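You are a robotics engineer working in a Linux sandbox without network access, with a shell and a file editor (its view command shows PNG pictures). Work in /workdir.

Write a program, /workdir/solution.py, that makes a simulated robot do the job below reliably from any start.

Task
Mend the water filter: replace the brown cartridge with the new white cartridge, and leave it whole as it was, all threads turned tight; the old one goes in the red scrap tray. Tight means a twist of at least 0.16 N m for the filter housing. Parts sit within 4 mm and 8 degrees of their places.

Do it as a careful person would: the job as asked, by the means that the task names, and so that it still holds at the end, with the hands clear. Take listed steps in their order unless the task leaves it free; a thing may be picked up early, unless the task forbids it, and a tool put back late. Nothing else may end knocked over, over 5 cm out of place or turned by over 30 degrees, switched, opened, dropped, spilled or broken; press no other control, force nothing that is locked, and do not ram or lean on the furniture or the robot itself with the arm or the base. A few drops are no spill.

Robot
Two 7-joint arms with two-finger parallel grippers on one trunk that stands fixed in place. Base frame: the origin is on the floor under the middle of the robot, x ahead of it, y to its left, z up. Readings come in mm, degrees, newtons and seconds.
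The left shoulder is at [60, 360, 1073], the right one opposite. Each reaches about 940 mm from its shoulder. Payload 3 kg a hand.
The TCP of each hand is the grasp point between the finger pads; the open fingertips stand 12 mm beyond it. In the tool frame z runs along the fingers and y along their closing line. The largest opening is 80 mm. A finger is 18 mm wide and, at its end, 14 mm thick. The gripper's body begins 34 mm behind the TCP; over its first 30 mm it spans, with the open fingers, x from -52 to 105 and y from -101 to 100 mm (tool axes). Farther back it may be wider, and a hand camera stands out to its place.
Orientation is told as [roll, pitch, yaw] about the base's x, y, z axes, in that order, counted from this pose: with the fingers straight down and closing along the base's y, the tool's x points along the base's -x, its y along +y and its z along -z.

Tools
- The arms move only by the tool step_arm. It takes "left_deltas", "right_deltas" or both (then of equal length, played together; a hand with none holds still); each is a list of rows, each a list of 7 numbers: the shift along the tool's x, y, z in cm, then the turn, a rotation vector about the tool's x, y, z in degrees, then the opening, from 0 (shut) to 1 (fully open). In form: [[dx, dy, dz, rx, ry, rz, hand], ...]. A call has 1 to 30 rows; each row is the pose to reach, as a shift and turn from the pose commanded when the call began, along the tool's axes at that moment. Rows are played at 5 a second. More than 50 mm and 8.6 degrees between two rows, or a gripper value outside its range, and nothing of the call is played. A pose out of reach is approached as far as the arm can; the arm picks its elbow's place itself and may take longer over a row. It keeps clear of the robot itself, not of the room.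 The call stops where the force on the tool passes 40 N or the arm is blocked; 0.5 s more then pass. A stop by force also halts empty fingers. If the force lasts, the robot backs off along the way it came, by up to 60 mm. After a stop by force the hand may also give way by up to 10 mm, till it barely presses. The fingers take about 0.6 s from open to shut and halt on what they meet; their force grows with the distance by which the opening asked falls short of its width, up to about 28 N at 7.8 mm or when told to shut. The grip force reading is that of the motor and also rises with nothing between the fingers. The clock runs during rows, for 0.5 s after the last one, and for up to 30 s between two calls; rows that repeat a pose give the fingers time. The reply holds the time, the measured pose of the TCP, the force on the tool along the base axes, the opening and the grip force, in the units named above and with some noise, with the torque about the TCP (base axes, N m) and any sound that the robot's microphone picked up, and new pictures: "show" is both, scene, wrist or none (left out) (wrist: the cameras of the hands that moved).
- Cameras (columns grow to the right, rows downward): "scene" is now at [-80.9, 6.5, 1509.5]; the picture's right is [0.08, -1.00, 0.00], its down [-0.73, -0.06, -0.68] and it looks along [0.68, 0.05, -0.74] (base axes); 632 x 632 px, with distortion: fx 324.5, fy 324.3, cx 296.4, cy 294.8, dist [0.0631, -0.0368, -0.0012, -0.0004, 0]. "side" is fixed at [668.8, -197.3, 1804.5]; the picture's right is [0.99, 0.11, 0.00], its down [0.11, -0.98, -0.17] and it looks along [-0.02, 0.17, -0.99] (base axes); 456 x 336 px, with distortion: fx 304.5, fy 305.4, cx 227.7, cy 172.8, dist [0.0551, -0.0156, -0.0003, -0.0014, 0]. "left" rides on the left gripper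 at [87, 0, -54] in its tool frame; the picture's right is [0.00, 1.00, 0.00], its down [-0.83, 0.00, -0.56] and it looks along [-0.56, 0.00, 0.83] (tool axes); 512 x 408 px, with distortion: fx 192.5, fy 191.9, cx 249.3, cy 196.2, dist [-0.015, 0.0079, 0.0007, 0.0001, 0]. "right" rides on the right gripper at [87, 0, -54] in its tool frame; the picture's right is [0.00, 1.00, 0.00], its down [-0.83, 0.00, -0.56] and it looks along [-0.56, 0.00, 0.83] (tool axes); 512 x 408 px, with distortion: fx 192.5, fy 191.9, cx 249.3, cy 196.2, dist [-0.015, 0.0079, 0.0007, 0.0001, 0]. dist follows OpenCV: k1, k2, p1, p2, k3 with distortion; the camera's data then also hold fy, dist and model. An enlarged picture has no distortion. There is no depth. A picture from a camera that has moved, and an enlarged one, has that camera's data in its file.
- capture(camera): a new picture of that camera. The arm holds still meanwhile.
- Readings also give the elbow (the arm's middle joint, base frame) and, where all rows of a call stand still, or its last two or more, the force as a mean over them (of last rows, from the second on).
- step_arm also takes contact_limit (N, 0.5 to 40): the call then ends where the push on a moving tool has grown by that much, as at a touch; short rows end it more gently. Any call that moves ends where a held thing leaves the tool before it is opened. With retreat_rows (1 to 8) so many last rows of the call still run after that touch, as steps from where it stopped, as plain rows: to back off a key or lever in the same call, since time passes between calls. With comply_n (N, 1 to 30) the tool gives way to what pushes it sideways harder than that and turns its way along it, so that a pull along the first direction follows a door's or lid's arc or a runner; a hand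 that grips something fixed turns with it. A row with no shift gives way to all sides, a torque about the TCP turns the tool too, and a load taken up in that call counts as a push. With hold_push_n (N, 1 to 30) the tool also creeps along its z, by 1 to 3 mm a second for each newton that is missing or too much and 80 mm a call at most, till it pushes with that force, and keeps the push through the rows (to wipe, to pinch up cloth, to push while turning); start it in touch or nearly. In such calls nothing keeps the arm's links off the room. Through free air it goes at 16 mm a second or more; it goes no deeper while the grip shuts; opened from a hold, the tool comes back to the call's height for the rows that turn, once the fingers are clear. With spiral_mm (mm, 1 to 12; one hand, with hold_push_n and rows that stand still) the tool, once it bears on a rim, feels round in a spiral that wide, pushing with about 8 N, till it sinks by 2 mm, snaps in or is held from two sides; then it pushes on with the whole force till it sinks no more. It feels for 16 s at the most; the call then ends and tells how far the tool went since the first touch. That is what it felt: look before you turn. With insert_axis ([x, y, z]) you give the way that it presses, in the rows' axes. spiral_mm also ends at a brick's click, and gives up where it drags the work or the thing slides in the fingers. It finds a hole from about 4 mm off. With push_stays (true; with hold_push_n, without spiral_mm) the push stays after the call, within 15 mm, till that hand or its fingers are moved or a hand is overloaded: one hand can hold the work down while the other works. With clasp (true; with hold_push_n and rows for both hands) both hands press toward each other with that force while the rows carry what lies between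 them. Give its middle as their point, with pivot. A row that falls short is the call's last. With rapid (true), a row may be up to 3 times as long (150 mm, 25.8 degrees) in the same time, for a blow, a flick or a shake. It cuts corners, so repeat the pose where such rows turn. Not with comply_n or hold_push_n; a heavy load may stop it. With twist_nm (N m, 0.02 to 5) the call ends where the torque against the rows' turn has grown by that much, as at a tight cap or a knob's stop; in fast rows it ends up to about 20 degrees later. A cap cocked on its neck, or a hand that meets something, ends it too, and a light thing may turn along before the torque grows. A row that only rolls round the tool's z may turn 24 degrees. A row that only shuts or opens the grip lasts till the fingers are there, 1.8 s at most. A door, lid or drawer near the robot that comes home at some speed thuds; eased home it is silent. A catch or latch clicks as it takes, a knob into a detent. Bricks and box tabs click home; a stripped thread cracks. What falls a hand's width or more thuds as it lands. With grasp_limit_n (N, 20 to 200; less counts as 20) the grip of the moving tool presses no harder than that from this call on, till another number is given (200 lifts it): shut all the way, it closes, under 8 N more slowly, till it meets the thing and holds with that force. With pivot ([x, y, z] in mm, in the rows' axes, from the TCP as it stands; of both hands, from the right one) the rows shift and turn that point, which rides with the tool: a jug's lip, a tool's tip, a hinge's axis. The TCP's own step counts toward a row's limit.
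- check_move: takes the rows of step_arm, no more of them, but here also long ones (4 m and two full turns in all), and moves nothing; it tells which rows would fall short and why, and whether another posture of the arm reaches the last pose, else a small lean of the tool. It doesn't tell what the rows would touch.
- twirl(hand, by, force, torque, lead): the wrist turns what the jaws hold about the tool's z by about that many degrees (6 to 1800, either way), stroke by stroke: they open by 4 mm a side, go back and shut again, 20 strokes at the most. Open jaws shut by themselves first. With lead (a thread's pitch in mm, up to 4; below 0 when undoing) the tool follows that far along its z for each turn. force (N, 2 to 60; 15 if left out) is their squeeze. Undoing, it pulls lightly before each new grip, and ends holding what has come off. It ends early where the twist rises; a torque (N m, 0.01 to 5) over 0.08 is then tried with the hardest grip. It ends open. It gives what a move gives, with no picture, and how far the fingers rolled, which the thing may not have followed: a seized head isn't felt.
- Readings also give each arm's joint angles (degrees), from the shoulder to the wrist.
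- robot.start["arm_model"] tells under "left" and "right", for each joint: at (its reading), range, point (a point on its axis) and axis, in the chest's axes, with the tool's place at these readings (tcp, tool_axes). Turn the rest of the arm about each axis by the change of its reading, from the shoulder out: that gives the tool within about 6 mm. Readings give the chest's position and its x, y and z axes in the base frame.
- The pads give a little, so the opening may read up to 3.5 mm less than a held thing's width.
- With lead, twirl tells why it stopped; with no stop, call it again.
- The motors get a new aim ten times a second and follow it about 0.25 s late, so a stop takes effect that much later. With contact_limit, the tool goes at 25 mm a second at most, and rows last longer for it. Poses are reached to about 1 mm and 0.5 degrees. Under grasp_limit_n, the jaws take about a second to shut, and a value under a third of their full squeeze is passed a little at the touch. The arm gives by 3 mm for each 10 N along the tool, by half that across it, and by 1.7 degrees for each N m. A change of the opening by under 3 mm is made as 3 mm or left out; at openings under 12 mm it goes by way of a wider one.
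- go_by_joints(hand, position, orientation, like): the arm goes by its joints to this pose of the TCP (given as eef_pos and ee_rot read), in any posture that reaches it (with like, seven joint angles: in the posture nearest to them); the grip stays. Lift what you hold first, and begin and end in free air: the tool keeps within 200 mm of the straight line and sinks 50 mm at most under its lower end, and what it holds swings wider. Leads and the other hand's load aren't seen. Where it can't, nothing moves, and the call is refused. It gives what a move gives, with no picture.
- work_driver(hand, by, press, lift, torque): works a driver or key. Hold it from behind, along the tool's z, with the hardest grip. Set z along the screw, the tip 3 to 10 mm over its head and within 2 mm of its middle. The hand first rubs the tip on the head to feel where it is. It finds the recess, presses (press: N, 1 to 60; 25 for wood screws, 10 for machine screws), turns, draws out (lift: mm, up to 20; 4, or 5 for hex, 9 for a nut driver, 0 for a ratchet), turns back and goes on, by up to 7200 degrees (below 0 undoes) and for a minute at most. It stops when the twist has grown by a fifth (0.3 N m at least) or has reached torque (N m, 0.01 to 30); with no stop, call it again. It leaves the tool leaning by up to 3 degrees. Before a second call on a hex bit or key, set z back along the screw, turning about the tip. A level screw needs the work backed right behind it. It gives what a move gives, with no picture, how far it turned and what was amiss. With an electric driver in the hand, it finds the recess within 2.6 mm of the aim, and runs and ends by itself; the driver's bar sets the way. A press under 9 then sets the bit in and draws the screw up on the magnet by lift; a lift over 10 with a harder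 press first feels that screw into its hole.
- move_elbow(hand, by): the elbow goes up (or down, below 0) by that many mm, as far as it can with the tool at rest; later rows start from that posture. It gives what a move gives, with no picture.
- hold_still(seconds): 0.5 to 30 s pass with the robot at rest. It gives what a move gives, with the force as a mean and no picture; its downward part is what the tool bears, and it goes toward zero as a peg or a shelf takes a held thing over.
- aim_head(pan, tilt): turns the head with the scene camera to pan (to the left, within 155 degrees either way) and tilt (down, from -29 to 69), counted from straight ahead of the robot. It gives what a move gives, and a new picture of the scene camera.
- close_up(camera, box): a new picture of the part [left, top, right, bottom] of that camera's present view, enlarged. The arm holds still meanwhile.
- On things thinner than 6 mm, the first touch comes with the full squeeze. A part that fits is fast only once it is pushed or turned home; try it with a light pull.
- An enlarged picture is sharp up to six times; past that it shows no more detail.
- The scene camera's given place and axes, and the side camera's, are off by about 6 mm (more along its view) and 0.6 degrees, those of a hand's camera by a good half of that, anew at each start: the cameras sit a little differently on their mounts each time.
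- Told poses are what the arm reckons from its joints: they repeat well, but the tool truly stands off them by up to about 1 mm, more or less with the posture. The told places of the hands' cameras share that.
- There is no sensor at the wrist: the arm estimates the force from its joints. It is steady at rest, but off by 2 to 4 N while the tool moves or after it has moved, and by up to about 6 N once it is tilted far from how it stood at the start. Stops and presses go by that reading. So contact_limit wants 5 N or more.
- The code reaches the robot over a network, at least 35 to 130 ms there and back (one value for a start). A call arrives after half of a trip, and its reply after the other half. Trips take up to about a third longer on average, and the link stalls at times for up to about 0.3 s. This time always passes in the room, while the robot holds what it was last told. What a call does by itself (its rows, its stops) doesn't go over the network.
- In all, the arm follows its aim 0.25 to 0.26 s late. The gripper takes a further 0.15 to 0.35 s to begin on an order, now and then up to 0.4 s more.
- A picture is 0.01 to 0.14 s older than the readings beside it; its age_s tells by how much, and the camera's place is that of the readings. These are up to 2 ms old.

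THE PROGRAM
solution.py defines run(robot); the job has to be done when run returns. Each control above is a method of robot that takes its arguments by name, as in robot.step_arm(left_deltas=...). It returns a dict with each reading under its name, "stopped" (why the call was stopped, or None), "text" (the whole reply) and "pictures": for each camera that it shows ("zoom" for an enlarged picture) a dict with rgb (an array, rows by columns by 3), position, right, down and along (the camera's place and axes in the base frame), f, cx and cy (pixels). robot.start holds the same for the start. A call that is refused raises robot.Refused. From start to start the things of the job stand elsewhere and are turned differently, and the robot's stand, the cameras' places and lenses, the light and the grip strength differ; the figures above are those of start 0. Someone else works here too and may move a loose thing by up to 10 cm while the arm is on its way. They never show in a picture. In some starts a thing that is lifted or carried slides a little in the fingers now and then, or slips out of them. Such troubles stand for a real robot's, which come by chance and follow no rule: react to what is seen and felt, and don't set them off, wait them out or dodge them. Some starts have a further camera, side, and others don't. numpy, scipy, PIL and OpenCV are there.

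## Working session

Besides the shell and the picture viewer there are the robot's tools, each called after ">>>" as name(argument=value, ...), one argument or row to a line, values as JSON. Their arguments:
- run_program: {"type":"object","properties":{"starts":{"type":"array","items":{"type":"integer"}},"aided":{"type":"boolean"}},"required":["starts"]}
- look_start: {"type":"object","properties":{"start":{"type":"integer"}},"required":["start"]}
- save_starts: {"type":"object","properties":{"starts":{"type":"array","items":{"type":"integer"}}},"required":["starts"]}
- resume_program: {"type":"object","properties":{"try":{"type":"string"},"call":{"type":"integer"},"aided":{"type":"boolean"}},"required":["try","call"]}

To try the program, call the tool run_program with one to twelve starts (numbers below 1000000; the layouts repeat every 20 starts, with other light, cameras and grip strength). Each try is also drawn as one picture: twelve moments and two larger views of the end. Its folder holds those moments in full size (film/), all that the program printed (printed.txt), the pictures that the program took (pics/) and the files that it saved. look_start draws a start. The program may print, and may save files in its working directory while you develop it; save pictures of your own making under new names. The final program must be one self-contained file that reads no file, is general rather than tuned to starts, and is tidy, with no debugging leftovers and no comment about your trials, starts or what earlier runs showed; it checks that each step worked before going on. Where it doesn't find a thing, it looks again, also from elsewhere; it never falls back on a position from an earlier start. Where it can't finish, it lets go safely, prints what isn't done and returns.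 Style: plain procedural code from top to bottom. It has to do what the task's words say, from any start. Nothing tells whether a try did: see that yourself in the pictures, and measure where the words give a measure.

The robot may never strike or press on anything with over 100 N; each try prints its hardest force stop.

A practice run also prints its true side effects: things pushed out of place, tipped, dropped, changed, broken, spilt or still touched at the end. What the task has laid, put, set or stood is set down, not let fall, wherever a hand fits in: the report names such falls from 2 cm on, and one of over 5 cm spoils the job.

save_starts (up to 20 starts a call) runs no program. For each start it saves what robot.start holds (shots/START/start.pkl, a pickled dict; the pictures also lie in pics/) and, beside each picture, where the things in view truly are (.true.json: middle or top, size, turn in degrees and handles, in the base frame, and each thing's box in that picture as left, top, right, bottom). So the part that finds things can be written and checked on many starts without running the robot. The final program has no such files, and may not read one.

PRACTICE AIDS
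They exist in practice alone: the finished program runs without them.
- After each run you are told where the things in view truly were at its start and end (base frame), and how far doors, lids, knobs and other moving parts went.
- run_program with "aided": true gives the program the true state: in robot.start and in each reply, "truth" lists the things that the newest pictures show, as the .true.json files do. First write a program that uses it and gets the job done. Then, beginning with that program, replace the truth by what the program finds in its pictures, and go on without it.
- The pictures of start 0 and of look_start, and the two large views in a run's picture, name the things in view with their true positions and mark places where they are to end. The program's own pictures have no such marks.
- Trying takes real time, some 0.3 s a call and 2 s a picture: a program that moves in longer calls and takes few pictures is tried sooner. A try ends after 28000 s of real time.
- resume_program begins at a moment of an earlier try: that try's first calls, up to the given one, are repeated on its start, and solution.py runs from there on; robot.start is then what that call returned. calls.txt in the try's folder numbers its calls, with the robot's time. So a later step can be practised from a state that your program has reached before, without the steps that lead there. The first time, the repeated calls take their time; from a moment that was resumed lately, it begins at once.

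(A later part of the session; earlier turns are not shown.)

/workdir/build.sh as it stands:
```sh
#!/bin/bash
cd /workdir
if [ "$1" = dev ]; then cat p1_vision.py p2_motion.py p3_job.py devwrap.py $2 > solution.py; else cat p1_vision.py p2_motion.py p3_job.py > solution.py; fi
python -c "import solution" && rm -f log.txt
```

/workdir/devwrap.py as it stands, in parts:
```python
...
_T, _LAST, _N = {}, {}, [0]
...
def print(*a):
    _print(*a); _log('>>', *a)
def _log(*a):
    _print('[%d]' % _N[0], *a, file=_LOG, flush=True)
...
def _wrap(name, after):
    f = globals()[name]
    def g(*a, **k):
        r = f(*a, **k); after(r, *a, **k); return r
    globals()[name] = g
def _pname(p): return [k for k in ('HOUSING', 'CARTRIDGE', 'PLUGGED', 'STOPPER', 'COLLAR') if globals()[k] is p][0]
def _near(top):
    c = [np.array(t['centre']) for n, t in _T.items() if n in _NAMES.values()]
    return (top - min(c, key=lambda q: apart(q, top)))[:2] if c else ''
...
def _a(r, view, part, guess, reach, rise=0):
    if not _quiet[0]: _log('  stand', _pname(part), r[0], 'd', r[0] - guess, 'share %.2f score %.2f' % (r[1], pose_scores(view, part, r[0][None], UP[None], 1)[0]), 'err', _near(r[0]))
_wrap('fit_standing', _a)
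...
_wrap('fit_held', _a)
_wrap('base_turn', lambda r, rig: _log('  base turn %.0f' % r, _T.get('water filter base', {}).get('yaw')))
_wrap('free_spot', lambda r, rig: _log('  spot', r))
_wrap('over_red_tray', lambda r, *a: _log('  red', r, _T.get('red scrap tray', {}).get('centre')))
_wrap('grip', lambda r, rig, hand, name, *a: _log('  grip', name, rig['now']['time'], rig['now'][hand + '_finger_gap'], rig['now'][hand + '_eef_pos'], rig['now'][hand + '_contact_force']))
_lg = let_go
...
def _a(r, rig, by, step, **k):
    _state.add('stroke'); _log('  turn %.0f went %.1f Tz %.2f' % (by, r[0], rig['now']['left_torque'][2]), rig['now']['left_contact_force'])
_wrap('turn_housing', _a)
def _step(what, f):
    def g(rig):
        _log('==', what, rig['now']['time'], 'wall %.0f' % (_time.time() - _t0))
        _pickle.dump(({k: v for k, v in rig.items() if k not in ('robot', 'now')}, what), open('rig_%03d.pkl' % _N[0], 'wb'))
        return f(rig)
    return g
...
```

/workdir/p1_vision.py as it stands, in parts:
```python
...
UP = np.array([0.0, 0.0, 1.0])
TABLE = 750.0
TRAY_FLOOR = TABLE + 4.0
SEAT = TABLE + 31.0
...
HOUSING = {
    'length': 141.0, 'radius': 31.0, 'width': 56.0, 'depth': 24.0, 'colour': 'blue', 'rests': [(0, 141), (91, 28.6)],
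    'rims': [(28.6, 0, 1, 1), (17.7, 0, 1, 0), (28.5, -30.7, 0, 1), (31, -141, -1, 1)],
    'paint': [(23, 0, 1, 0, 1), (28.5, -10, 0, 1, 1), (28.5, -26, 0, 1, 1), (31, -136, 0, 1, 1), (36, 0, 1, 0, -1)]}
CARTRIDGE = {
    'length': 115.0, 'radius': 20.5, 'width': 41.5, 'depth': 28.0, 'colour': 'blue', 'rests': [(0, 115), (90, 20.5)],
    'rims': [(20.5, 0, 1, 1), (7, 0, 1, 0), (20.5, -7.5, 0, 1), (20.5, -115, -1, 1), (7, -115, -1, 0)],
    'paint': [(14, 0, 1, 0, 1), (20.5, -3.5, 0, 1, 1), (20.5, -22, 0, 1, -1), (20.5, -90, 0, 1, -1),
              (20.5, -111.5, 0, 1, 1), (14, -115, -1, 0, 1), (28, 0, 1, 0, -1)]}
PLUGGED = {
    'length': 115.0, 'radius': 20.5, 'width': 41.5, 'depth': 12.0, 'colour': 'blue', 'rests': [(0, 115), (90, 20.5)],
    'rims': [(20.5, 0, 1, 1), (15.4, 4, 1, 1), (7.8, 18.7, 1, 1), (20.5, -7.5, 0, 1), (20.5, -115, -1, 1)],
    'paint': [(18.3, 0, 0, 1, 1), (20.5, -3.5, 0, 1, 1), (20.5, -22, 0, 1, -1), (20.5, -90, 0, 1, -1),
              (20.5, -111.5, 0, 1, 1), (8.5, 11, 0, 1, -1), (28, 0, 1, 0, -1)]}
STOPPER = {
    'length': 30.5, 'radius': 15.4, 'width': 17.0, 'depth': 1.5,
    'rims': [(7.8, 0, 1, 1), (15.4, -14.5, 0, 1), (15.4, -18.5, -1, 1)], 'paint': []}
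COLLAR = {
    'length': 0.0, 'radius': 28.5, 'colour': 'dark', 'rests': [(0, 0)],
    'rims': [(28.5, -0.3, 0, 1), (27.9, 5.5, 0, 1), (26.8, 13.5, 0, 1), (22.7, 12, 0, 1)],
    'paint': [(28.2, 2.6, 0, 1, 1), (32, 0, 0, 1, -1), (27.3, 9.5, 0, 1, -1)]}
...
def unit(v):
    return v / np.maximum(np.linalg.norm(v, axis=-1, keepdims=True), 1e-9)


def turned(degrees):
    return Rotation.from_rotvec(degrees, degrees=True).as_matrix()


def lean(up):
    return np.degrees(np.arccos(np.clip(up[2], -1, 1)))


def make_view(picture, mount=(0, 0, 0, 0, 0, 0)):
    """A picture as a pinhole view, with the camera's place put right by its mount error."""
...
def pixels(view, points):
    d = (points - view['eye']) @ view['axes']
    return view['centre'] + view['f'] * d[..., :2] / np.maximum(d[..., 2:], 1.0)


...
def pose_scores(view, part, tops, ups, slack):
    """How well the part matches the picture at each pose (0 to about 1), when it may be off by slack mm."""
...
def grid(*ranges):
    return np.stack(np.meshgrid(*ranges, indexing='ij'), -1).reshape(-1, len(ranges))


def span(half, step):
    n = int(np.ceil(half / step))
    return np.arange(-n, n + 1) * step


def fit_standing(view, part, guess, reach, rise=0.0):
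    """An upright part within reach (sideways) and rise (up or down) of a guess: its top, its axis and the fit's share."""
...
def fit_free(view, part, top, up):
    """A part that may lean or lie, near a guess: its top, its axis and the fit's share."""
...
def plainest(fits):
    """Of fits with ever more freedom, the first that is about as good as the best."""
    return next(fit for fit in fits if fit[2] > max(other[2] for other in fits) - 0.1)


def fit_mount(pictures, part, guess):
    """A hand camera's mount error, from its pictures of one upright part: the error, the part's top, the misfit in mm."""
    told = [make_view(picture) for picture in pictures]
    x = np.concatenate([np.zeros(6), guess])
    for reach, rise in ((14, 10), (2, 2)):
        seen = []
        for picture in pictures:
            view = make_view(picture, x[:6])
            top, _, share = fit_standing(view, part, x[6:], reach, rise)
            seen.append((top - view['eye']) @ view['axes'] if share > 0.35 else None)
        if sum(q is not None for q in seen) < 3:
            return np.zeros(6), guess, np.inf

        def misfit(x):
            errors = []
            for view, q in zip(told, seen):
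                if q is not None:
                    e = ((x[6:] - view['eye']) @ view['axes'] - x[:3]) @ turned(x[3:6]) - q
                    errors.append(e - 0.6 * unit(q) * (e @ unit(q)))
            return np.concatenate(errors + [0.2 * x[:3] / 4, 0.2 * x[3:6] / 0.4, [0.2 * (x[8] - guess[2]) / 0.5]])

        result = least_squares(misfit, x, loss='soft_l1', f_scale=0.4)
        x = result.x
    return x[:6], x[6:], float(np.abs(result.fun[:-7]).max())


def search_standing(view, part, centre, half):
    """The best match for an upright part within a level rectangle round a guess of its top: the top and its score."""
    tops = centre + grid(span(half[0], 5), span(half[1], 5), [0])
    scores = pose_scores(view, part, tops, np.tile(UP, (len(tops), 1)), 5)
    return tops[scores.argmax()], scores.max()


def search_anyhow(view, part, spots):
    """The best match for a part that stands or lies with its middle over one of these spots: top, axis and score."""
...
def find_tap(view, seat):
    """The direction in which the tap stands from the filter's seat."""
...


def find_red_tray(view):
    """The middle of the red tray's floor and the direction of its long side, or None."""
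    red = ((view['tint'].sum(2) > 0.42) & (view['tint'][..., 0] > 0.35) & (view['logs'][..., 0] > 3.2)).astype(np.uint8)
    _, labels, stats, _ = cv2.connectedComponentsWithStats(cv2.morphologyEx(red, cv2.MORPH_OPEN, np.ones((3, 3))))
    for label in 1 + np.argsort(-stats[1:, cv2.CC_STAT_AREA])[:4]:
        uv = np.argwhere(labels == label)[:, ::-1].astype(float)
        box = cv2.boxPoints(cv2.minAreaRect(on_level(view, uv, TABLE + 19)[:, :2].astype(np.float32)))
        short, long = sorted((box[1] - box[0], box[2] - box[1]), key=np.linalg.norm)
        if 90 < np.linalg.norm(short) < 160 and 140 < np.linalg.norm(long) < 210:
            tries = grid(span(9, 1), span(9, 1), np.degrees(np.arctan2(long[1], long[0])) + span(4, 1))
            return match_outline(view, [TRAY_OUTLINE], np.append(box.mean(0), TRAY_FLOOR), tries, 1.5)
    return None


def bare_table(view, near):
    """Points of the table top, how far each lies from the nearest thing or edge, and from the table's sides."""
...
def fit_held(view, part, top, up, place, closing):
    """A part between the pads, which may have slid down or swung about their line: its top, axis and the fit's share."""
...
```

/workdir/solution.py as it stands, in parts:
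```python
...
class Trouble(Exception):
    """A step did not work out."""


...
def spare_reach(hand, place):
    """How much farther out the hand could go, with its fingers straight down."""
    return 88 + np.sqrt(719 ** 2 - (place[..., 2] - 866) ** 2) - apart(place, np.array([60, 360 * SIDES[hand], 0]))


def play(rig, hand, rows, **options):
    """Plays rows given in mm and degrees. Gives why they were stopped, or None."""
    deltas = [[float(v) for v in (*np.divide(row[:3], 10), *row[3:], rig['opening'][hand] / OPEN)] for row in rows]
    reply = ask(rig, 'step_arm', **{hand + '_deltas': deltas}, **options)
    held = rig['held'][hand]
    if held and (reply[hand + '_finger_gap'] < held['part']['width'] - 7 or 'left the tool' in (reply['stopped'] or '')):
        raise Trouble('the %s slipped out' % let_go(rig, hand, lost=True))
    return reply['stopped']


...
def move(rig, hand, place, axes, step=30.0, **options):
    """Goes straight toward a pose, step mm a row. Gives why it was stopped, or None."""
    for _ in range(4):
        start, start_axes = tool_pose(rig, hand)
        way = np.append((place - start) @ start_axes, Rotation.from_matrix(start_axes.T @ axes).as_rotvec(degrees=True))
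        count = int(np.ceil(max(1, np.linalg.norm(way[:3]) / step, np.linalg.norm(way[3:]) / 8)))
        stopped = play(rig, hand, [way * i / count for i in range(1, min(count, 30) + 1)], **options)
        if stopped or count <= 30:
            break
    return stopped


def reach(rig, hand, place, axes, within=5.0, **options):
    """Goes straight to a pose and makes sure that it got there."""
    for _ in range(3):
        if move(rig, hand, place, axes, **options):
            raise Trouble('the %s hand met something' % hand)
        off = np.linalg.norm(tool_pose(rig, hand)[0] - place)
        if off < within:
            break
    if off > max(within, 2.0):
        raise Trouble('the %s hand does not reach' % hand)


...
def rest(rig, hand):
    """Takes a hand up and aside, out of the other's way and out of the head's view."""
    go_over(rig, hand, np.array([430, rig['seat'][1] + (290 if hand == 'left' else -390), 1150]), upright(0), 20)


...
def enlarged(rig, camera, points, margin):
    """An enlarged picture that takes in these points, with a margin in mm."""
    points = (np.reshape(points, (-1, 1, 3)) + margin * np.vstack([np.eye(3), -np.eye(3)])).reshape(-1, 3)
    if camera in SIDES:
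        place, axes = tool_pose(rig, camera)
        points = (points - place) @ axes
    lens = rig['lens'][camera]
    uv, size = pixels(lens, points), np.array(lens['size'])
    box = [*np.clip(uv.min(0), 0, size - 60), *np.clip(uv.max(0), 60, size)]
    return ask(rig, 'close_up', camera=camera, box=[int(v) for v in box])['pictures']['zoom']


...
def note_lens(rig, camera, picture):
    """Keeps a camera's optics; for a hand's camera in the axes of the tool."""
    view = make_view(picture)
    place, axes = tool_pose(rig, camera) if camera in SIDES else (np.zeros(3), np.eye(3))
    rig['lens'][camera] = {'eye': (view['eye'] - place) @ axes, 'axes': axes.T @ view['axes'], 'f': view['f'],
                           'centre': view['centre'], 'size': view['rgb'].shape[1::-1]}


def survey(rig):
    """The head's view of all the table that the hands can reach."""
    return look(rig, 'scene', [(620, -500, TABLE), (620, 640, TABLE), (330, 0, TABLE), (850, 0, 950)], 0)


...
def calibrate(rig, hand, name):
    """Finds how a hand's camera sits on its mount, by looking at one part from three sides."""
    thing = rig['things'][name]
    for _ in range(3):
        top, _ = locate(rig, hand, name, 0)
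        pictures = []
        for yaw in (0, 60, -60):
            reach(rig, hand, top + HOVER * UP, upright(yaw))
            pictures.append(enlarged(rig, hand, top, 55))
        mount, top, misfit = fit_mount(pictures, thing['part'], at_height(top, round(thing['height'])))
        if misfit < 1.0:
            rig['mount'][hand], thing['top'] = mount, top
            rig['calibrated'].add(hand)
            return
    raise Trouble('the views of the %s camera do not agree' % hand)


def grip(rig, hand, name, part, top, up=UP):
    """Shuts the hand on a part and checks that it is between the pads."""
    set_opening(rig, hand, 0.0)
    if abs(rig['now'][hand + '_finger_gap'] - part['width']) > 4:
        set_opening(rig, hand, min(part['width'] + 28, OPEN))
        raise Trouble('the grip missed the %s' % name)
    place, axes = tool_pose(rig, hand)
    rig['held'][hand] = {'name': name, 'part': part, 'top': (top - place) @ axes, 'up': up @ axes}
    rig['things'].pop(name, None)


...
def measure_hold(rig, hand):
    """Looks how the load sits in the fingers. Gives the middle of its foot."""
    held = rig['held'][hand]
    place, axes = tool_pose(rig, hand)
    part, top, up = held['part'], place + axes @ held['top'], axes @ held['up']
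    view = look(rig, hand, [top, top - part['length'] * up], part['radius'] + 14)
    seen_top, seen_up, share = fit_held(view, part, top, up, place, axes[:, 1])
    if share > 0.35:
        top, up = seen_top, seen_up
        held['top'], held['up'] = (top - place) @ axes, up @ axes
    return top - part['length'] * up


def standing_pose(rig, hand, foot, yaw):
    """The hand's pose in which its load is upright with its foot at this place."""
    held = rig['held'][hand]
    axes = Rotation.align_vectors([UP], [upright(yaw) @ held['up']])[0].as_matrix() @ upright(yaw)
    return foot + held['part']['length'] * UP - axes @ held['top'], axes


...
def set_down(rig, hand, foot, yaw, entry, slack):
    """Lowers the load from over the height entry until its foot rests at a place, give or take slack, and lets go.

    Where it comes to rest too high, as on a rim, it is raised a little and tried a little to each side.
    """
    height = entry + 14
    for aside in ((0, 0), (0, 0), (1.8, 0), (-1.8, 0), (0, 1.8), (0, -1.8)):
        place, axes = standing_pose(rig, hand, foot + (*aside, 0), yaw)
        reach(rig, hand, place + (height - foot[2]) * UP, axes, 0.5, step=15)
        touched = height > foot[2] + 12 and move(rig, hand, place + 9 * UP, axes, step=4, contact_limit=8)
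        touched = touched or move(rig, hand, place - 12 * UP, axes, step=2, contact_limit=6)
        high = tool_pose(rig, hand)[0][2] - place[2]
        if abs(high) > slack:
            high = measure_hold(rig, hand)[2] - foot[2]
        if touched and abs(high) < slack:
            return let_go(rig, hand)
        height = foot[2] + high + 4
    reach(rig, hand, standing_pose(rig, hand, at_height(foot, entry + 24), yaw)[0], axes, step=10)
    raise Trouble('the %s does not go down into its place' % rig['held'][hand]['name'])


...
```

```bash
cd /workdir && cat > p2_motion.py <<'EOF'


DOWNWARD = np.diag([-1.0, 1.0, -1.0])
SIDES = {'left': 1.0, 'right': -1.0}
MIDDLE_YAW = {'left': -90.0, 'right': 50.0}
OPEN = 80.0
HOVER = 50.0
HIGH = 1030.0
SLANT = 35.0
# Points on the fingers, the gripper's body and the wrist, in the axes of the tool.
HAND = np.vstack([grid([-10, 10], [-58, 58], [-20, 12]), grid(np.linspace(-52, 105, 7), span(100, 25), [-34, -64]),
                  grid(span(60, 30), span(60, 30), [-120, -180, -240])])


class Trouble(Exception):
    """A step did not work out."""


def ask(rig, control, **arguments):
    reply = getattr(rig['robot'], control)(**arguments)
    rig['now'].update(reply)
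    return reply


def tool_pose(rig, hand):
    turn = Rotation.from_euler('xyz', rig['now'][hand + '_ee_rot'], degrees=True)
    return np.array(rig['now'][hand + '_eef_pos'], float), turn.as_matrix() @ DOWNWARD


def upright(yaw):
    return turned([0, 0, yaw]) @ DOWNWARD


def heading(direction):
    return np.degrees(np.arctan2(direction[1], direction[0]))


def at_height(point, height):
    return np.array([point[0], point[1], height], float)


def apart(a, b):
    return np.linalg.norm((a - b)[..., :2], axis=-1)


def standing(part, top):
    return {'part': part, 'top': top, 'up': UP, 'lost': False}


def foot_of(thing):
    return thing['top'] - thing['part']['length'] * thing['up']


def load_of(rig, hand):
    """The part that a hand holds, as it stands in the room."""
    held = rig['held'][hand]
    place, axes = tool_pose(rig, hand)
    return {'part': held['part'], 'top': place + axes @ held['top'], 'up': axes @ held['up']}


def spare_reach(hand, place):
    """How much farther out the hand could go, with its fingers straight down."""
    return 88 + np.sqrt(719 ** 2 - (place[..., 2] - 866) ** 2) - apart(place, np.array([60, 360 * SIDES[hand], 0]))


def play(rig, hand, rows, **options):
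    """Plays rows given in mm and degrees. Gives why they were stopped, or None."""
    deltas = [[float(v) for v in (*np.divide(row[:3], 10), *row[3:], rig['opening'][hand] / OPEN)] for row in rows]
    reply = ask(rig, 'step_arm', **{hand + '_deltas': deltas}, **options)
    held = rig['held'][hand]
    if held and (reply[hand + '_finger_gap'] < held['part']['width'] - 7 or 'left the tool' in (reply['stopped'] or '')):
        let_go(rig, hand, lost=True)
        raise Trouble('the %s slipped out' % held['name'])
    return reply['stopped']


def set_opening(rig, hand, opening):
    if min(opening, OPEN) != rig['opening'][hand]:
        rig['opening'][hand] = min(opening, OPEN)
        play(rig, hand, np.zeros((2, 6)))


def let_go(rig, hand, lost=False):
    """Opens the hand and notes where its load is left. A stopper counts as a part of the cartridge that it is in."""
    name, load = rig['held'][hand]['name'], load_of(rig, hand)
    rig['held'][hand] = None
    if load['part'] is not STOPPER:
        rig['things'][name] = dict(load, lost=lost)
    set_opening(rig, hand, load['part']['width'] + 28)


def move(rig, hand, place, axes, step=30.0, **options):
    """Goes straight toward a pose, step mm a row. Gives why it was stopped, or None."""
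    for _ in range(4):
        start, start_axes = tool_pose(rig, hand)
        way = np.append((place - start) @ start_axes, Rotation.from_matrix(start_axes.T @ axes).as_rotvec(degrees=True))
        count = int(np.ceil(max(1, np.linalg.norm(way[:3]) / step, np.linalg.norm(way[3:]) / 8)))
        stopped = play(rig, hand, [way * i / count for i in range(1, min(count, 30) + 1)], **options)
        if stopped or count <= 30:
            break
    return stopped


def reach(rig, hand, place, axes, within=5.0, **options):
    """Goes straight to a pose and makes sure that it got there."""
    for _ in range(3):
        if move(rig, hand, place, axes, **options):
            raise Trouble('the %s hand met something' % hand)
        now, now_axes = tool_pose(rig, hand)
        off = np.linalg.norm(now - place)
        if off < within:
            break
    if off > max(within, 2.0) or np.linalg.norm(now_axes - axes) > 0.03 * max(within, 2.0):
        raise Trouble('the %s hand does not reach' % hand)


def obstacles(rig):
    """What is on the table, as round columns: their highest points and their radii."""
    seat, tap = rig['things']['collar']['top'], rig['tap']
    found = [(seat, 62), (seat + 50 * tap, 62), (seat + 27 * UP, 29)] + [(seat + 99 * UP + out * tap, 15) for out in (85, 115, 145)]
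    for thing in rig['things'].values():
        part, up = thing['part'], thing['up']
        rise = part['radius'] * np.linalg.norm(up[:2])
        for along in (20 if part is PLUGGED else 0, -0.5 * part['length'], -part['length']):
            found.append((thing['top'] + along * up + rise * UP, part['radius']))
    return np.array([point for point, _ in found]), np.array([radius for _, radius in found])


def safe_level(rig, hand, start, end):
    """The height of the TCP at which an upright hand and its load pass over everything between two places."""
    points, radii = obstacles(rig)
    way = (end - start)[:2]
    along = np.clip((points - start)[:, :2] @ way / max(way @ way, 1.0), 0, 1)
    gaps = apart(points, start + along[:, None] * (end - start)) - radii
    needs = [(70, 30), (135, -16)]
    held = rig['held'][hand]
    if held:
        needs.append((held['part']['radius'] + 25, foot_of(held)[2] + 24))
    return max(points[gaps < width, 2].max(initial=SEAT + 5) + over for width, over in needs)


def go_over(rig, hand, place, axes, within=5.0):
    """Goes up, across and down to a pose, turning the way that the wrist allows."""
    start, start_axes = tool_pose(rig, hand)
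    slanted = max(lean(-start_axes[:, 2]), lean(-axes[:, 2])) > 20
    level = max(safe_level(rig, hand, start, place), HIGH if slanted else 0)
    if not slanted and spare_reach(hand, place) < -10:
        raise Trouble('the %s hand does not reach' % hand)
    if start[2] < level - 6:
        reach(rig, hand, at_height(start, level), start_axes, step=20)
    first, last = ((heading(-a[:, 0]) - MIDDLE_YAW[hand] + 180) % 360 for a in (start_axes, axes))
    if abs(first - last) > 150:
        reach(rig, hand, tool_pose(rig, hand)[0], upright(MIDDLE_YAW[hand]))
    if place[2] < level - 6:
        reach(rig, hand, at_height(place, level), axes)
    reach(rig, hand, place, axes, within)


def rest(rig, hand):
    """Takes a hand up and aside, out of the other's way and out of the head's view."""
    aside = rig['things']['collar']['top'][1] + (290 if hand == 'left' else -390)
    go_over(rig, hand, np.array([430, aside, 1150]), upright(0), 20)


def grip_pose(thing, yaw):
    """The hand's pose round a part: along its axis or, if it lies, slanting from its top with the camera toward its foot."""
    up = thing['up']
    tilt = turned(unit(np.cross(UP, up)) * min(lean(up), SLANT))
    if lean(up) > SLANT:
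        return thing['top'] - 18 * up + 5 * UP, tilt @ upright(heading(up))
    return thing['top'] - thing['part']['depth'] * up, tilt @ upright(yaw)


def standing_pose(rig, hand, foot, yaw):
    """The hand's pose in which its load is upright with its foot at this place."""
    held = rig['held'][hand]
    axes = Rotation.align_vectors([UP], [upright(yaw) @ held['up']])[0].as_matrix() @ upright(yaw)
    return foot - axes @ foot_of(held), axes


def free_yaw(rig, pose_at, yaws=range(-90, 61, 15)):
    """The turn at which a hand in pose_at(turn) keeps farthest from the things round it."""
    points, radii = obstacles(rig)

    def room(yaw):
        place, axes = pose_at(yaw)
        hand = (place + HAND @ axes.T)[:, None]
        gaps = np.maximum(apart(hand, points) - radii, hand[..., 2] - points[:, 2] + 10)
        return gaps[:, apart(points, place) > 30].min(initial=18) - 0.02 * abs(yaw)

    return max(yaws, key=room)


def note_lens(rig, camera, picture):
    """Keeps a camera's optics; for a hand's camera in the axes of the tool."""
    view = make_view(picture)
    place, axes = tool_pose(rig, camera) if camera in SIDES else (np.zeros(3), np.eye(3))
    rig['lens'][camera] = {'eye': (view['eye'] - place) @ axes, 'axes': axes.T @ view['axes'], 'f': view['f'],
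                           'centre': view['centre'], 'size': view['rgb'].shape[1::-1]}


def enlarged(rig, camera, points, margin):
    """An enlarged picture that takes in these points, with a margin in mm."""
    points = (np.reshape(points, (-1, 1, 3)) + margin * np.vstack([np.eye(3), -np.eye(3)])).reshape(-1, 3)
    if camera in SIDES:
        place, axes = tool_pose(rig, camera)
        points = (points - place) @ axes
    lens = rig['lens'][camera]
    uv, size = pixels(lens, points), np.array(lens['size'])
    box = [*np.clip(uv.min(0), 0, size - 60), *np.clip(uv.max(0), 60, size)]
    return ask(rig, 'close_up', camera=camera, box=[int(v) for v in box])['pictures']['zoom']


def look(rig, camera, points, margin):
    return make_view(enlarged(rig, camera, points, margin), rig['mount'][camera])


def look_wide(rig, hand):
    return make_view(ask(rig, 'capture', camera=hand)['pictures'][hand], rig['mount'][hand])


def survey(rig):
    """The head's view of all the table that the hands can reach."""
    return look(rig, 'scene', [(620, -500, TABLE), (620, 640, TABLE), (330, 0, TABLE), (850, 0, 950)], 0)


def measure(rig, hand, thing):
    """Looks closely where a part is, if it leans and, of a cartridge, if the stopper is in it. Tells if it is there."""
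    part, guess, up = thing['part'], thing['top'], thing['up']
    lies = lean(up) > SLANT
    view = look(rig, hand, [guess, foot_of(thing)] if lies else guess, 55)
    found = []
    for form in (CARTRIDGE, PLUGGED) if part is CARTRIDGE or part is PLUGGED else (part,):
        fits = [] if lies else [fit_standing(view, form, guess, 14, 0 if form is COLLAR else 5)]
        if lies or fits[0][2] < 0.6 and form is not COLLAR:
            fits.append(fit_free(view, form, guess if lies else fits[0][0], up))
        top, axis, share = plainest(fits)
        score = pose_scores(view, form, top[None], axis[None], 1)[0]
        if share > 0.45 and score > 0.27:
            found.append((score + 0.2 * (form is PLUGGED), {'part': form, 'top': top, 'up': axis}))
    if found:
        thing.update(max(found, key=lambda entry: entry[0])[1])
    return bool(found)


def seek(rig, thing, view, near, half):
    """Looks for a part, standing or lying, on the table or on the filter's base round a place. Tells if it shows."""
    part = thing['part']
    spots = at_height(near, SEAT) + grid(span(half, 5), span(half, 5), [0] if part is COLLAR else [0, TABLE + 2 - SEAT])
    for other in rig['things'].values():
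        if other is not thing and other['part']['radius'] == part['radius']:
            spots = spots[apart(spots, (other['top'] + foot_of(other)) / 2) > 38]
    top, up, score = search_anyhow(view, part, spots)
    foot = top - part['length'] * up
    if part is CARTRIDGE and apart(top, near) < apart(foot, near) - 1:
        top, up = foot, -up  # Its ends look alike, and it has fallen away from where it stood.
    if score > 0.27:
        thing.update(top=top, up=up)
    return score > 0.27


def close_in(rig, hand, thing, yaw, over):
    """Goes over a part until it is seen right under the hand, or under the foot of its load. Gives the hand's turn, or None."""
    for _ in range(3):
        guess = thing['top']
        if rig['held'][hand]:
            turn = yaw or 0
            go_over(rig, hand, *standing_pose(rig, hand, guess + over * UP, turn))
        else:
            turn = free_yaw(rig, lambda yaw: grip_pose(thing, yaw)) if yaw is None else yaw
            place, axes = grip_pose(thing, turn)
            go_over(rig, hand, place - (thing['part']['depth'] + over) * axes[:, 2], axes)
        if not measure(rig, hand, thing):
            return None
        if apart(thing['top'], guess) < 6:
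            return turn
    return None


def locate(rig, hand, name, yaw=None, over=HOVER):
    """Finds and measures a part: where it was, else from high over that place, else with the head. Gives the hand's turn."""
    thing = rig['things'][name]
    last = dict(thing)
    turn = None if thing['lost'] else close_in(rig, hand, thing, yaw, over)
    for with_head, side in ((False, 0), (False, -90), (True, 0)):
        if turn is None:
            thing.update(last, lost=True)
            if with_head:
                rest(rig, hand)
                seek(rig, thing, survey(rig), last['top'], 380)
            near = thing['top']
            go_over(rig, hand, at_height(near, max(HIGH, safe_level(rig, hand, near, near))), upright(side), 30)
            if seek(rig, thing, look(rig, hand, at_height(near, 810), 190), near, 170):
                turn = close_in(rig, hand, thing, yaw, over)
    if turn is None:
        thing.update(last, lost=True)
        raise Trouble('the %s is not to be found' % name)
    thing['lost'] = False
    return turn


def calibrate(rig, hand, name, height):
    """Finds how a hand's camera sits on its mount, by looking from three sides at a part whose top is at this height."""
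    thing = rig['things'][name]
    for _ in range(3):
        locate(rig, hand, name, 0)
        pictures = []
        for yaw in (0, 60, -60):
            reach(rig, hand, thing['top'] + 43 * UP, upright(yaw))
            pictures.append(enlarged(rig, hand, thing['top'], 55))
        mount, top, misfit = fit_mount(pictures, thing['part'], at_height(thing['top'], height))
        if misfit < 1.0:
            rig['mount'][hand], thing['top'] = mount, top
            return
    raise Trouble('the views of the %s camera do not agree' % hand)


def grip(rig, hand, name, thing):
    """Shuts the hand on a part and checks that it is between the pads."""
    part = thing['part']
    set_opening(rig, hand, 0.0)
    if abs(rig['now'][hand + '_finger_gap'] - part['width']) > 4:
        set_opening(rig, hand, part['width'] + 28)
        raise Trouble('the grip missed the %s' % name)
    place, axes = tool_pose(rig, hand)
    rig['held'][hand] = {'name': name, 'part': part, 'top': (thing['top'] - place) @ axes, 'up': thing['up'] @ axes}
    rig['things'].pop(name, None)


def pick(rig, hand, name, thing, yaw):
    """From over a part, goes down round it and grips it."""
    place, axes = grip_pose(thing, yaw)
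    set_opening(rig, hand, thing['part']['width'] + 34)
    reach(rig, hand, place - (thing['part']['depth'] + 22) * axes[:, 2], axes, 0.6)
    reach(rig, hand, place, axes, 0.6, step=5, contact_limit=10)
    grip(rig, hand, name, thing)


def measure_hold(rig, hand):
    """Looks how the load sits in the fingers. Gives the middle of its foot."""
    load = load_of(rig, hand)
    place, axes = tool_pose(rig, hand)
    view = look(rig, hand, [load['top'], foot_of(load)], load['part']['radius'] + 14)
    top, up, share = fit_held(view, load['part'], load['top'], load['up'], place, axes[:, 1])
    if share > 0.35:
        rig['held'][hand].update(top=(top - place) @ axes, up=up @ axes)
    return foot_of(load_of(rig, hand))


def lift(rig, hand, height):
    """Draws the load up, setting it upright, until its foot is at this height, even if it slides on the way."""
    foot, yaw = foot_of(load_of(rig, hand)), rig['now'][hand + '_ee_rot'][2]
    for _ in range(3):
        reach(rig, hand, *standing_pose(rig, hand, at_height(foot, max(height, foot[2])), yaw), step=15)
        foot = measure_hold(rig, hand)
        if foot[2] > height - 6:
            break


def set_down(rig, hand, foot, yaw, entry, slack):
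    """Lowers the load from over the height entry until its foot rests at a place, give or take slack, and lets go.

    Where it comes to rest too high, as on a rim, it is raised a little and tried a little to each side.
    """
    height = entry + 14
    for aside in ((0, 0), (0, 0), (1.8, 0), (-1.8, 0), (0, 1.8), (0, -1.8)):
        place, axes = standing_pose(rig, hand, foot + (*aside, 0), yaw)
        reach(rig, hand, place + (height - foot[2]) * UP, axes, 0.5, step=15)
        touched = height > foot[2] + 12 and move(rig, hand, place + 9 * UP, axes, step=4, contact_limit=8)
        touched = touched or move(rig, hand, place - (9 + slack) * UP, axes, step=2, contact_limit=6)
        high = tool_pose(rig, hand)[0][2] - place[2]
        if abs(high) > slack:
            high = measure_hold(rig, hand)[2] - foot[2]
        if touched and abs(high) < slack:
            return let_go(rig, hand)
        height = foot[2] + high + 4
    reach(rig, hand, standing_pose(rig, hand, at_height(foot, entry + 24), yaw)[0], axes, step=10)
    raise Trouble('the %s does not go down into its place' % rig['held'][hand]['name'])


def stand_up(rig, hand):
    """Turns a part that was gripped lying upright in the air, and stands it where it lay."""
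    load = load_of(rig, hand)
    spot = rig['held'][hand].setdefault('spot', (load['top'] + foot_of(load)) / 2 - load['part']['radius'] * UP)
    yaw = free_yaw(rig, lambda yaw: standing_pose(rig, hand, spot, yaw), SIDES[hand] * np.arange(-30, 61, 15))
    go_over(rig, hand, *standing_pose(rig, hand, spot + 70 * UP, yaw))
    measure_hold(rig, hand)
    set_down(rig, hand, spot, yaw, spot[2] + 20, 12)


def take(rig, hand, name, height, yaw=None):
    """Picks a part up, standing it up first if it lies, and lifts its foot to this height."""
    for _ in range(3):
        if not rig['held'][hand]:
            turn = locate(rig, hand, name) if yaw is None else yaw
            pick(rig, hand, name, rig['things'][name], turn)
        if lean(-rig['held'][hand]['up']) < SLANT and 'spot' not in rig['held'][hand]:
            return lift(rig, hand, height)
        stand_up(rig, hand)
        yaw = None
    raise Trouble('the %s does not stay upright' % name)
EOF
cat > p3_job.py <<'EOF'


PITCH = 3.0
THREAD = 3 * 360.0
STROKE = 168.0
STROKE_YAWS = (-120.0, 48.0)
GIVE = 1.7
OVER_FILTER = 115 + 19 + 22
RETRIES = 8


def seat(rig):
    """The middle of the filter's collar, where the cartridge and the housing sit."""
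    return rig['things']['collar']['top']


def note_seat(rig, thing):
    """Takes the filter's place from a part that sits on it."""
    rig['things']['collar'] = standing(COLLAR, at_height(foot_of(thing), SEAT))


def on_filter(thing):
    return lean(thing['up']) < SLANT and SEAT - 6 < foot_of(thing)[2] < SEAT + 30


def find_things(rig):
    """Finds the filter and the new cartridge with the head, and sets the left hand's camera right on the filter."""
    for pan, tilt in ((0, 45), (12, 52), (-12, 40)):
        note_lens(rig, 'scene', ask(rig, 'aim_head', pan=pan, tilt=tilt)['pictures']['scene'])
        view = survey(rig)
        housing, housing_score = search_standing(view, HOUSING, np.array([620, 60, SEAT + 141]), (300, 560))
        white, white_score = search_standing(view, CARTRIDGE, np.array([620, 60, TRAY_FLOOR + 115]), (300, 560))
        if housing_score > 0.24 and white_score > 0.35:
            break
        for hand, side in SIDES.items():
            reach(rig, hand, np.array([450, 300 * side, 1200]), upright(0), 30)
    else:
        raise Trouble('the filter and the new cartridge are not both to be seen')
    housing = fit_standing(view, HOUSING, housing, 4)[0]
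    things = rig['things'] = {'housing': standing(HOUSING, housing), 'new cartridge': standing(CARTRIDGE, white)}
    note_seat(rig, things['housing'])
    rig['tap'] = find_tap(view, seat(rig))
    rest(rig, 'right')
    calibrate(rig, 'left', 'housing', SEAT + 141)
    note_seat(rig, things['housing'])
    rig['shut height'] = things['housing']['top'][2]
    error = things['housing']['top'] - housing
    if np.linalg.norm(error) < 35:
        rig['mount']['scene'][:3] += error @ view['axes']
        things['new cartridge']['top'] += at_height(error, 0)


def turn_housing(rig, by, step, **options):
    """Turns the held housing, inward for by > 0, along its thread. Gives how far the hand went."""
    before = tool_pose(rig, 'left')[1]
    angles = np.linspace(0, by, int(np.ceil(abs(by) / step)) + 1)[1:]
    still = [0] * 3 if 'hold_push_n' in options else []
    play(rig, 'left', [(0, 0, PITCH * a / 360, 0, 0, a) for a in [*still, *angles]], **options)
    return Rotation.from_matrix(before.T @ tool_pose(rig, 'left')[1]).as_rotvec(degrees=True)[2]


def grip_housing_again(rig, out, yaw):
    """Opens, rolls back to yaw and grips the housing, which is undone by the angle out."""
    let_go(rig, 'left')
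    back = rig['now']['left_ee_rot'][2] - yaw
    if abs(back) > 1:
        play(rig, 'left', [(0, 0, 0, 0, 0, a) for a in np.linspace(0, back, int(np.ceil(abs(back) / 23.9)) + 1)[1:]])
    housing = standing(HOUSING, at_height(seat(rig), rig['shut height'] + PITCH * np.clip(out, 0, THREAD) / 360))
    reach(rig, 'left', *grip_pose(housing, yaw), 0.6)
    grip(rig, 'left', 'housing', housing)


def undone_by(rig):
    """By about how many degrees the housing is undone, going by its height."""
    return (rig['things']['housing']['top'][2] - rig['shut height']) * 360 / PITCH


def break_loose(rig):
    """Undoes the tight part of the thread slowly, pressing down so that the base stays put. Gives the angle undone."""
    rig['tap'] = find_tap(look(rig, 'scene', seat(rig), 180), seat(rig))
    for push in (15, 28):
        went = turn_housing(rig, -48, 2, hold_push_n=push)
        base_turn = (heading(find_tap(look(rig, 'scene', seat(rig), 180), seat(rig))) - heading(rig['tap'])) % 360
        if not 10 < base_turn < 55:
            return -went
        turn_housing(rig, base_turn, 3)
        grip_housing_again(rig, 0, STROKE_YAWS[0])
    raise Trouble('the base turns with the housing')


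def unscrew(rig, yaw):
    """Turns the housing on the filter until a light pull lifts it."""
    out = undone_by(rig)
    pick(rig, 'left', 'housing', rig['things']['housing'], yaw)
    if out < 180:
        out = break_loose(rig)
    for stroke in range(12):
        if out > THREAD + 30 or stroke == 0 and out > THREAD - 180:
            place, axes = tool_pose(rig, 'left')
            if not move(rig, 'left', place - 12 * axes[:, 2], axes, step=1.2, contact_limit=7):
                return
        grip_housing_again(rig, out, STROKE_YAWS[0])
        out -= turn_housing(rig, -STROKE, 24)
    raise Trouble('the housing does not come off')


def take_housing(rig):
    """Takes the housing up from wherever it is; from the filter it is unscrewed and drawn off over the cartridge."""
    things, yaw = rig['things'], None
    if not rig['held']['left']:
        yaw = locate(rig, 'left', 'housing', STROKE_YAWS[0] if on_filter(things['housing']) else None)
        if on_filter(things['housing']):
            if undone_by(rig) < THREAD + 100:
                note_seat(rig, things['housing'])
            things.setdefault('old cartridge', standing(PLUGGED, seat(rig) + 115 * UP))
            unscrew(rig, yaw)
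    housing = load_of(rig, 'left') if rig['held']['left'] else things['housing']
    take(rig, 'left', 'housing', SEAT + OVER_FILTER if apart(housing['top'], seat(rig)) < 50 else TABLE + 60, yaw)


def free_spot(rig, hand):
    """A spot of bare table on a hand's side of the filter, where its load can stand with room for the hand."""
    points, room, from_sides = bare_table(survey(rig), seat(rig) + (0, 120, 0))
    tops, radii = obstacles(rig)
    from_tall = (apart(points[:, None], tops) - radii)[:, tops[:, 2] > SEAT + 10].min(1)
    ahead, left = (points - seat(rig))[:, :2].T
    margin = np.min([room - 44, from_sides - 125, from_tall - 108, SIDES[hand] * left - 40 - np.clip(ahead, 0, 90),
                     spare_reach(hand, points + 310 * UP) - 10], axis=0)
    best = (np.minimum(margin, 22) - 0.08 * apart(points, seat(rig))).argmax()
    if room[best] < 36:
        raise Trouble('there is no free room on the table')
    return points[best]


def park(rig, hand):
    """Stands the load on a free spot of the table. Gives the hand's turn."""
    if apart(tool_pose(rig, hand)[0], seat(rig)) > 30:
        rest(rig, hand)
    spot = free_spot(rig, hand)
    yaw = free_yaw(rig, lambda yaw: standing_pose(rig, hand, spot, yaw))
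    go_over(rig, hand, *standing_pose(rig, hand, spot + 60 * UP, yaw))
    measure_hold(rig, hand)
    set_down(rig, hand, spot, yaw, TABLE + 10, 3)
    return yaw


def open_filter(rig):
    """Takes the housing off and stands it on the table."""
    take_housing(rig)
    white = rig['things']['new cartridge']
    top, score = search_standing(survey(rig), CARTRIDGE, white['top'], (130, 130))
    if score > 0.35:
        white['top'] = top
    locate(rig, 'left', 'housing', park(rig, 'left'))
    if lean(rig['things']['housing']['up']) > 5:
        raise Trouble('the housing does not stand upright')


def move_stopper(rig):
    """Moves the stopper from the old cartridge into the new one."""
    old, new = rig['things']['old cartridge'], rig['things']['new cartridge']
    if not rig['held']['left']:
        yaw = locate(rig, 'left', 'old cartridge')
        if old['part'] is PLUGGED:
            pick(rig, 'left', 'stopper', dict(old, part=STOPPER, top=old['top'] + 18.6 * old['up']), yaw)
            old['part'] = CARTRIDGE
            lift(rig, 'left', old['top'][2] + 24)
    if rig['held']['left']:
        yaw = locate(rig, 'left', 'new cartridge', free_yaw(rig, lambda yaw: grip_pose(new, yaw)), 28)
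        measure_hold(rig, 'left')
        set_down(rig, 'left', new['top'] - 12 * UP, yaw, new['top'][2], 2.5)
        new['part'] = PLUGGED
    locate(rig, 'left', 'new cartridge')
    if new['part'] is not PLUGGED:
        raise Trouble('the stopper is not in the new cartridge')


def over_red_tray(rig, hand):
    """Brings the load over the red tray, wherever that stands now. Gives the middle of the tray's floor."""
    middle = find_red_tray(look_wide(rig, hand))
    for _ in range(4):
        if middle is None:
            rest(rig, hand)
            middle = find_red_tray(survey(rig))
        if middle is not None:
            go_over(rig, hand, *standing_pose(rig, hand, middle + 60 * UP, 0))
            guess, middle = middle, find_red_tray(look_wide(rig, hand))
            if middle is not None and apart(middle, guess) < 12:
                return middle
    raise Trouble('the red tray is not to be seen')


def scrap_old(rig):
    """Stands the old cartridge in the red tray."""
    rest(rig, 'left')
    if not rig['mount']['right'].any():
        calibrate(rig, 'right', 'old cartridge', SEAT + 115)
    take(rig, 'right', 'old cartridge', SEAT + 120)
    middle = over_red_tray(rig, 'right')
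    measure_hold(rig, 'right')
    set_down(rig, 'right', middle, 0, TRAY_FLOOR + 30, 3)
    locate(rig, 'right', 'old cartridge', 0)
    if apart(foot_of(rig['things']['old cartridge']), middle) > 30:
        raise Trouble('the old cartridge is not in the red tray')
    rest(rig, 'right')


def seat_new(rig):
    """Sets the new cartridge, with the stopper, on the spigot."""
    take(rig, 'left', 'new cartridge', SEAT + 52)
    locate(rig, 'left', 'collar', 0, 52)
    measure_hold(rig, 'left')
    set_down(rig, 'left', seat(rig), 0, SEAT + 27, 3)
    locate(rig, 'left', 'new cartridge', 0)
    new = rig['things']['new cartridge']
    if np.linalg.norm(new['top'] - seat(rig) - 115 * UP) > 4:
        raise Trouble('the new cartridge is not on its seat')
    if new['part'] is not PLUGGED:
        rig['done'].discard(move_stopper)


def put_housing_on(rig):
    """Sets the housing over the new cartridge, down on its thread."""
    take_housing(rig)
    locate(rig, 'left', 'collar', 0, OVER_FILTER)
    rig['things']['new cartridge']['top'] = seat(rig) + 115 * UP
    measure_hold(rig, 'left')
    set_down(rig, 'left', seat(rig) + 9 * UP, 0, SEAT + 134, 2.5)


def tighten(rig, out):
    """Turns the held housing in, fast at first and then a little at a time. Gives the twist at which it is tight.

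    The twist is gauged both by the torque reading and by how far the wrist gives, less what these show while
    the thread runs free. It is tight at the hard stop, or where the twist stays well over what is asked.
    """
    gauge = []
    for _ in range(10):
        left, lag = STROKE, 0.0
        if out > 75:
            went = turn_housing(rig, min(STROKE, out - 72), 24, twist_nm=0.45)
            left, out = left - went, out - went
        for _ in range(int(left / 3)):
            went = turn_housing(rig, 3, 3)
            lag, out = lag + 3 - went, out - went
            gauge.append((lag / GIVE + rig['now']['left_torque'][2]) / 2)
            twists = np.array(gauge) - np.clip(np.median(gauge[:8]), -0.1, 0.15)
            if twists[-1] > 0.42 or twists[-5:-1].sum() > 4 * 0.27 or twists[-9:].sum() > 9 * 0.2:
                return twists[-2:].mean()
        grip_housing_again(rig, out, STROKE_YAWS[1])
    raise Trouble('the housing does not get tight')


def screw_on(rig):
    """Screws the housing tight and checks that it is all the way down."""
    yaw = locate(rig, 'left', 'housing', STROKE_YAWS[1])
    housing, out = rig['things']['housing'], undone_by(rig)
    if not on_filter(housing) or lean(housing['up']) > 3 or out > THREAD + 360:
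        rig['done'].discard(put_housing_on)
        raise Trouble('the housing does not sit on its thread')
    note_seat(rig, housing)
    pick(rig, 'left', 'housing', housing, yaw)
    twist = tighten(rig, THREAD if out > THREAD - 150 else out - 100)
    let_go(rig, 'left')
    locate(rig, 'left', 'housing', rig['now']['left_ee_rot'][2])
    if undone_by(rig) > 180:
        rig['done'].discard(put_housing_on)
        raise Trouble('the housing binds before it is down')
    print('The housing is tight, at a twist of about %.2f N m.' % twist)


def clear_hands(rig):
    """Puts down what a hand may still hold, and takes both hands away."""
    for hand in SIDES:
        if rig['held'][hand]:
            park(rig, hand)
        rest(rig, hand)


STEPS = {find_things: 'find the filter and the new cartridge', open_filter: 'take the housing off',
         move_stopper: 'move the stopper to the new cartridge', scrap_old: 'put the old cartridge in the red tray',
         seat_new: 'set the new cartridge on the filter', put_housing_on: 'put the housing back',
         screw_on: 'screw the housing tight', clear_hands: 'take the hands clear'}


def attempt(rig, step):
    """Tries a step. After trouble, a housing that sits on the filter is let go, so that it is never pulled at."""
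    try:
        step(rig)
        rig['done'].add(step)
    except (Trouble, rig['robot'].Refused) as trouble:
        print('Could not %s: %s.' % (STEPS[step], trouble))
        held = rig['held']['left']
        if held and held['part'] is HOUSING and on_filter(load_of(rig, 'left')):
            let_go(rig, 'left')


def run(robot):
    rig = {'robot': robot, 'now': dict(robot.start), 'lens': {}, 'things': {}, 'done': set(),
           'mount': {camera: np.zeros(6) for camera in ('scene', 'left', 'right')},
           'opening': {hand: OPEN for hand in SIDES}, 'held': {hand: None for hand in SIDES}}
    for hand in SIDES:
        note_lens(rig, hand, robot.start['pictures'][hand])
    for _ in range(len(STEPS) + RETRIES):
        attempt(rig, next(step for step in STEPS if step not in rig['done']))
        if len(rig['done']) == len(STEPS):
            print('The filter is mended.')
            return
    if rig['things']:
        attempt(rig, clear_hands)
    print('Not done: %s.' % '; '.join(what for step, what in STEPS.items() if step not in rig['done']))
EOF
python - <<'EOF'
p=open('p1_vision.py').read()
p=p.replace("""The middle of the red tray's floor and the direction of its long side, or None.""","""The middle of the red tray's floor, or None.""").replace("np.append(box.mean(0), TRAY_FLOOR), tries, 1.5)","np.append(box.mean(0), TRAY_FLOOR), tries, 1.5)[0]")
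open('p1_vision.py','w').write(p)
p=open('devwrap.py').read()
p=p.replace("'share %.2f score %.2f' % (r[1],","'share %.2f score %.2f' % (r[2],")
p=p.replace("_wrap('base_turn', lambda r, rig: _log('  base turn %.0f' % r, _T.get('water filter base', {}).get('yaw')))","_wrap('find_tap', lambda r, *a: _log('  tap %.0f' % heading(r), _T.get('water filter base', {}).get('yaw')))\n_wrap('search_anyhow', lambda r, view, part, *a: _log('  anyhow', _pname(part), r[0], r[1], '%.2f' % r[2]))\n_wrap('measure', lambda r, rig, hand, t: _log('  measure', r, _pname(t['part']), t['top'], 'lean %.0f' % lean(t['up']), 'err', _near((t['top'] + foot_of(t)) / 2)))\n_wrap('fit_free', lambda r, view, part, *a: _log('    free', _pname(part), r[0], 'lean %.0f share %.2f' % (lean(r[1]), r[2])))")
p=p.replace("_wrap('free_spot', lambda r, rig: _log","_wrap('free_spot', lambda r, *a: _log")
p=p.replace("(by, r[0], rig['now']['left_torque'][2])","(by, r, rig['now']['left_torque'][2])")
a=p.index("def _step")
p=p[:a]+'''_attempt = attempt
def attempt(rig, step):
    _log('==', STEPS[step], rig['now']['time'], 'wall %.0f' % (_time.time() - _t0))
    _pickle.dump(({k: v for k, v in rig.items() if k not in ('robot', 'now', 'done')}, STEPS[step]), open('rig_%03d.pkl' % _N[0], 'wb'))
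    _attempt(rig, step)
_t0 = _time.time()
'''
open('devwrap.py','w').write(p)
EOF
./build.sh dev && python -m pyflakes solution.py 2>/dev/null | head
```

```text
(no output)
```

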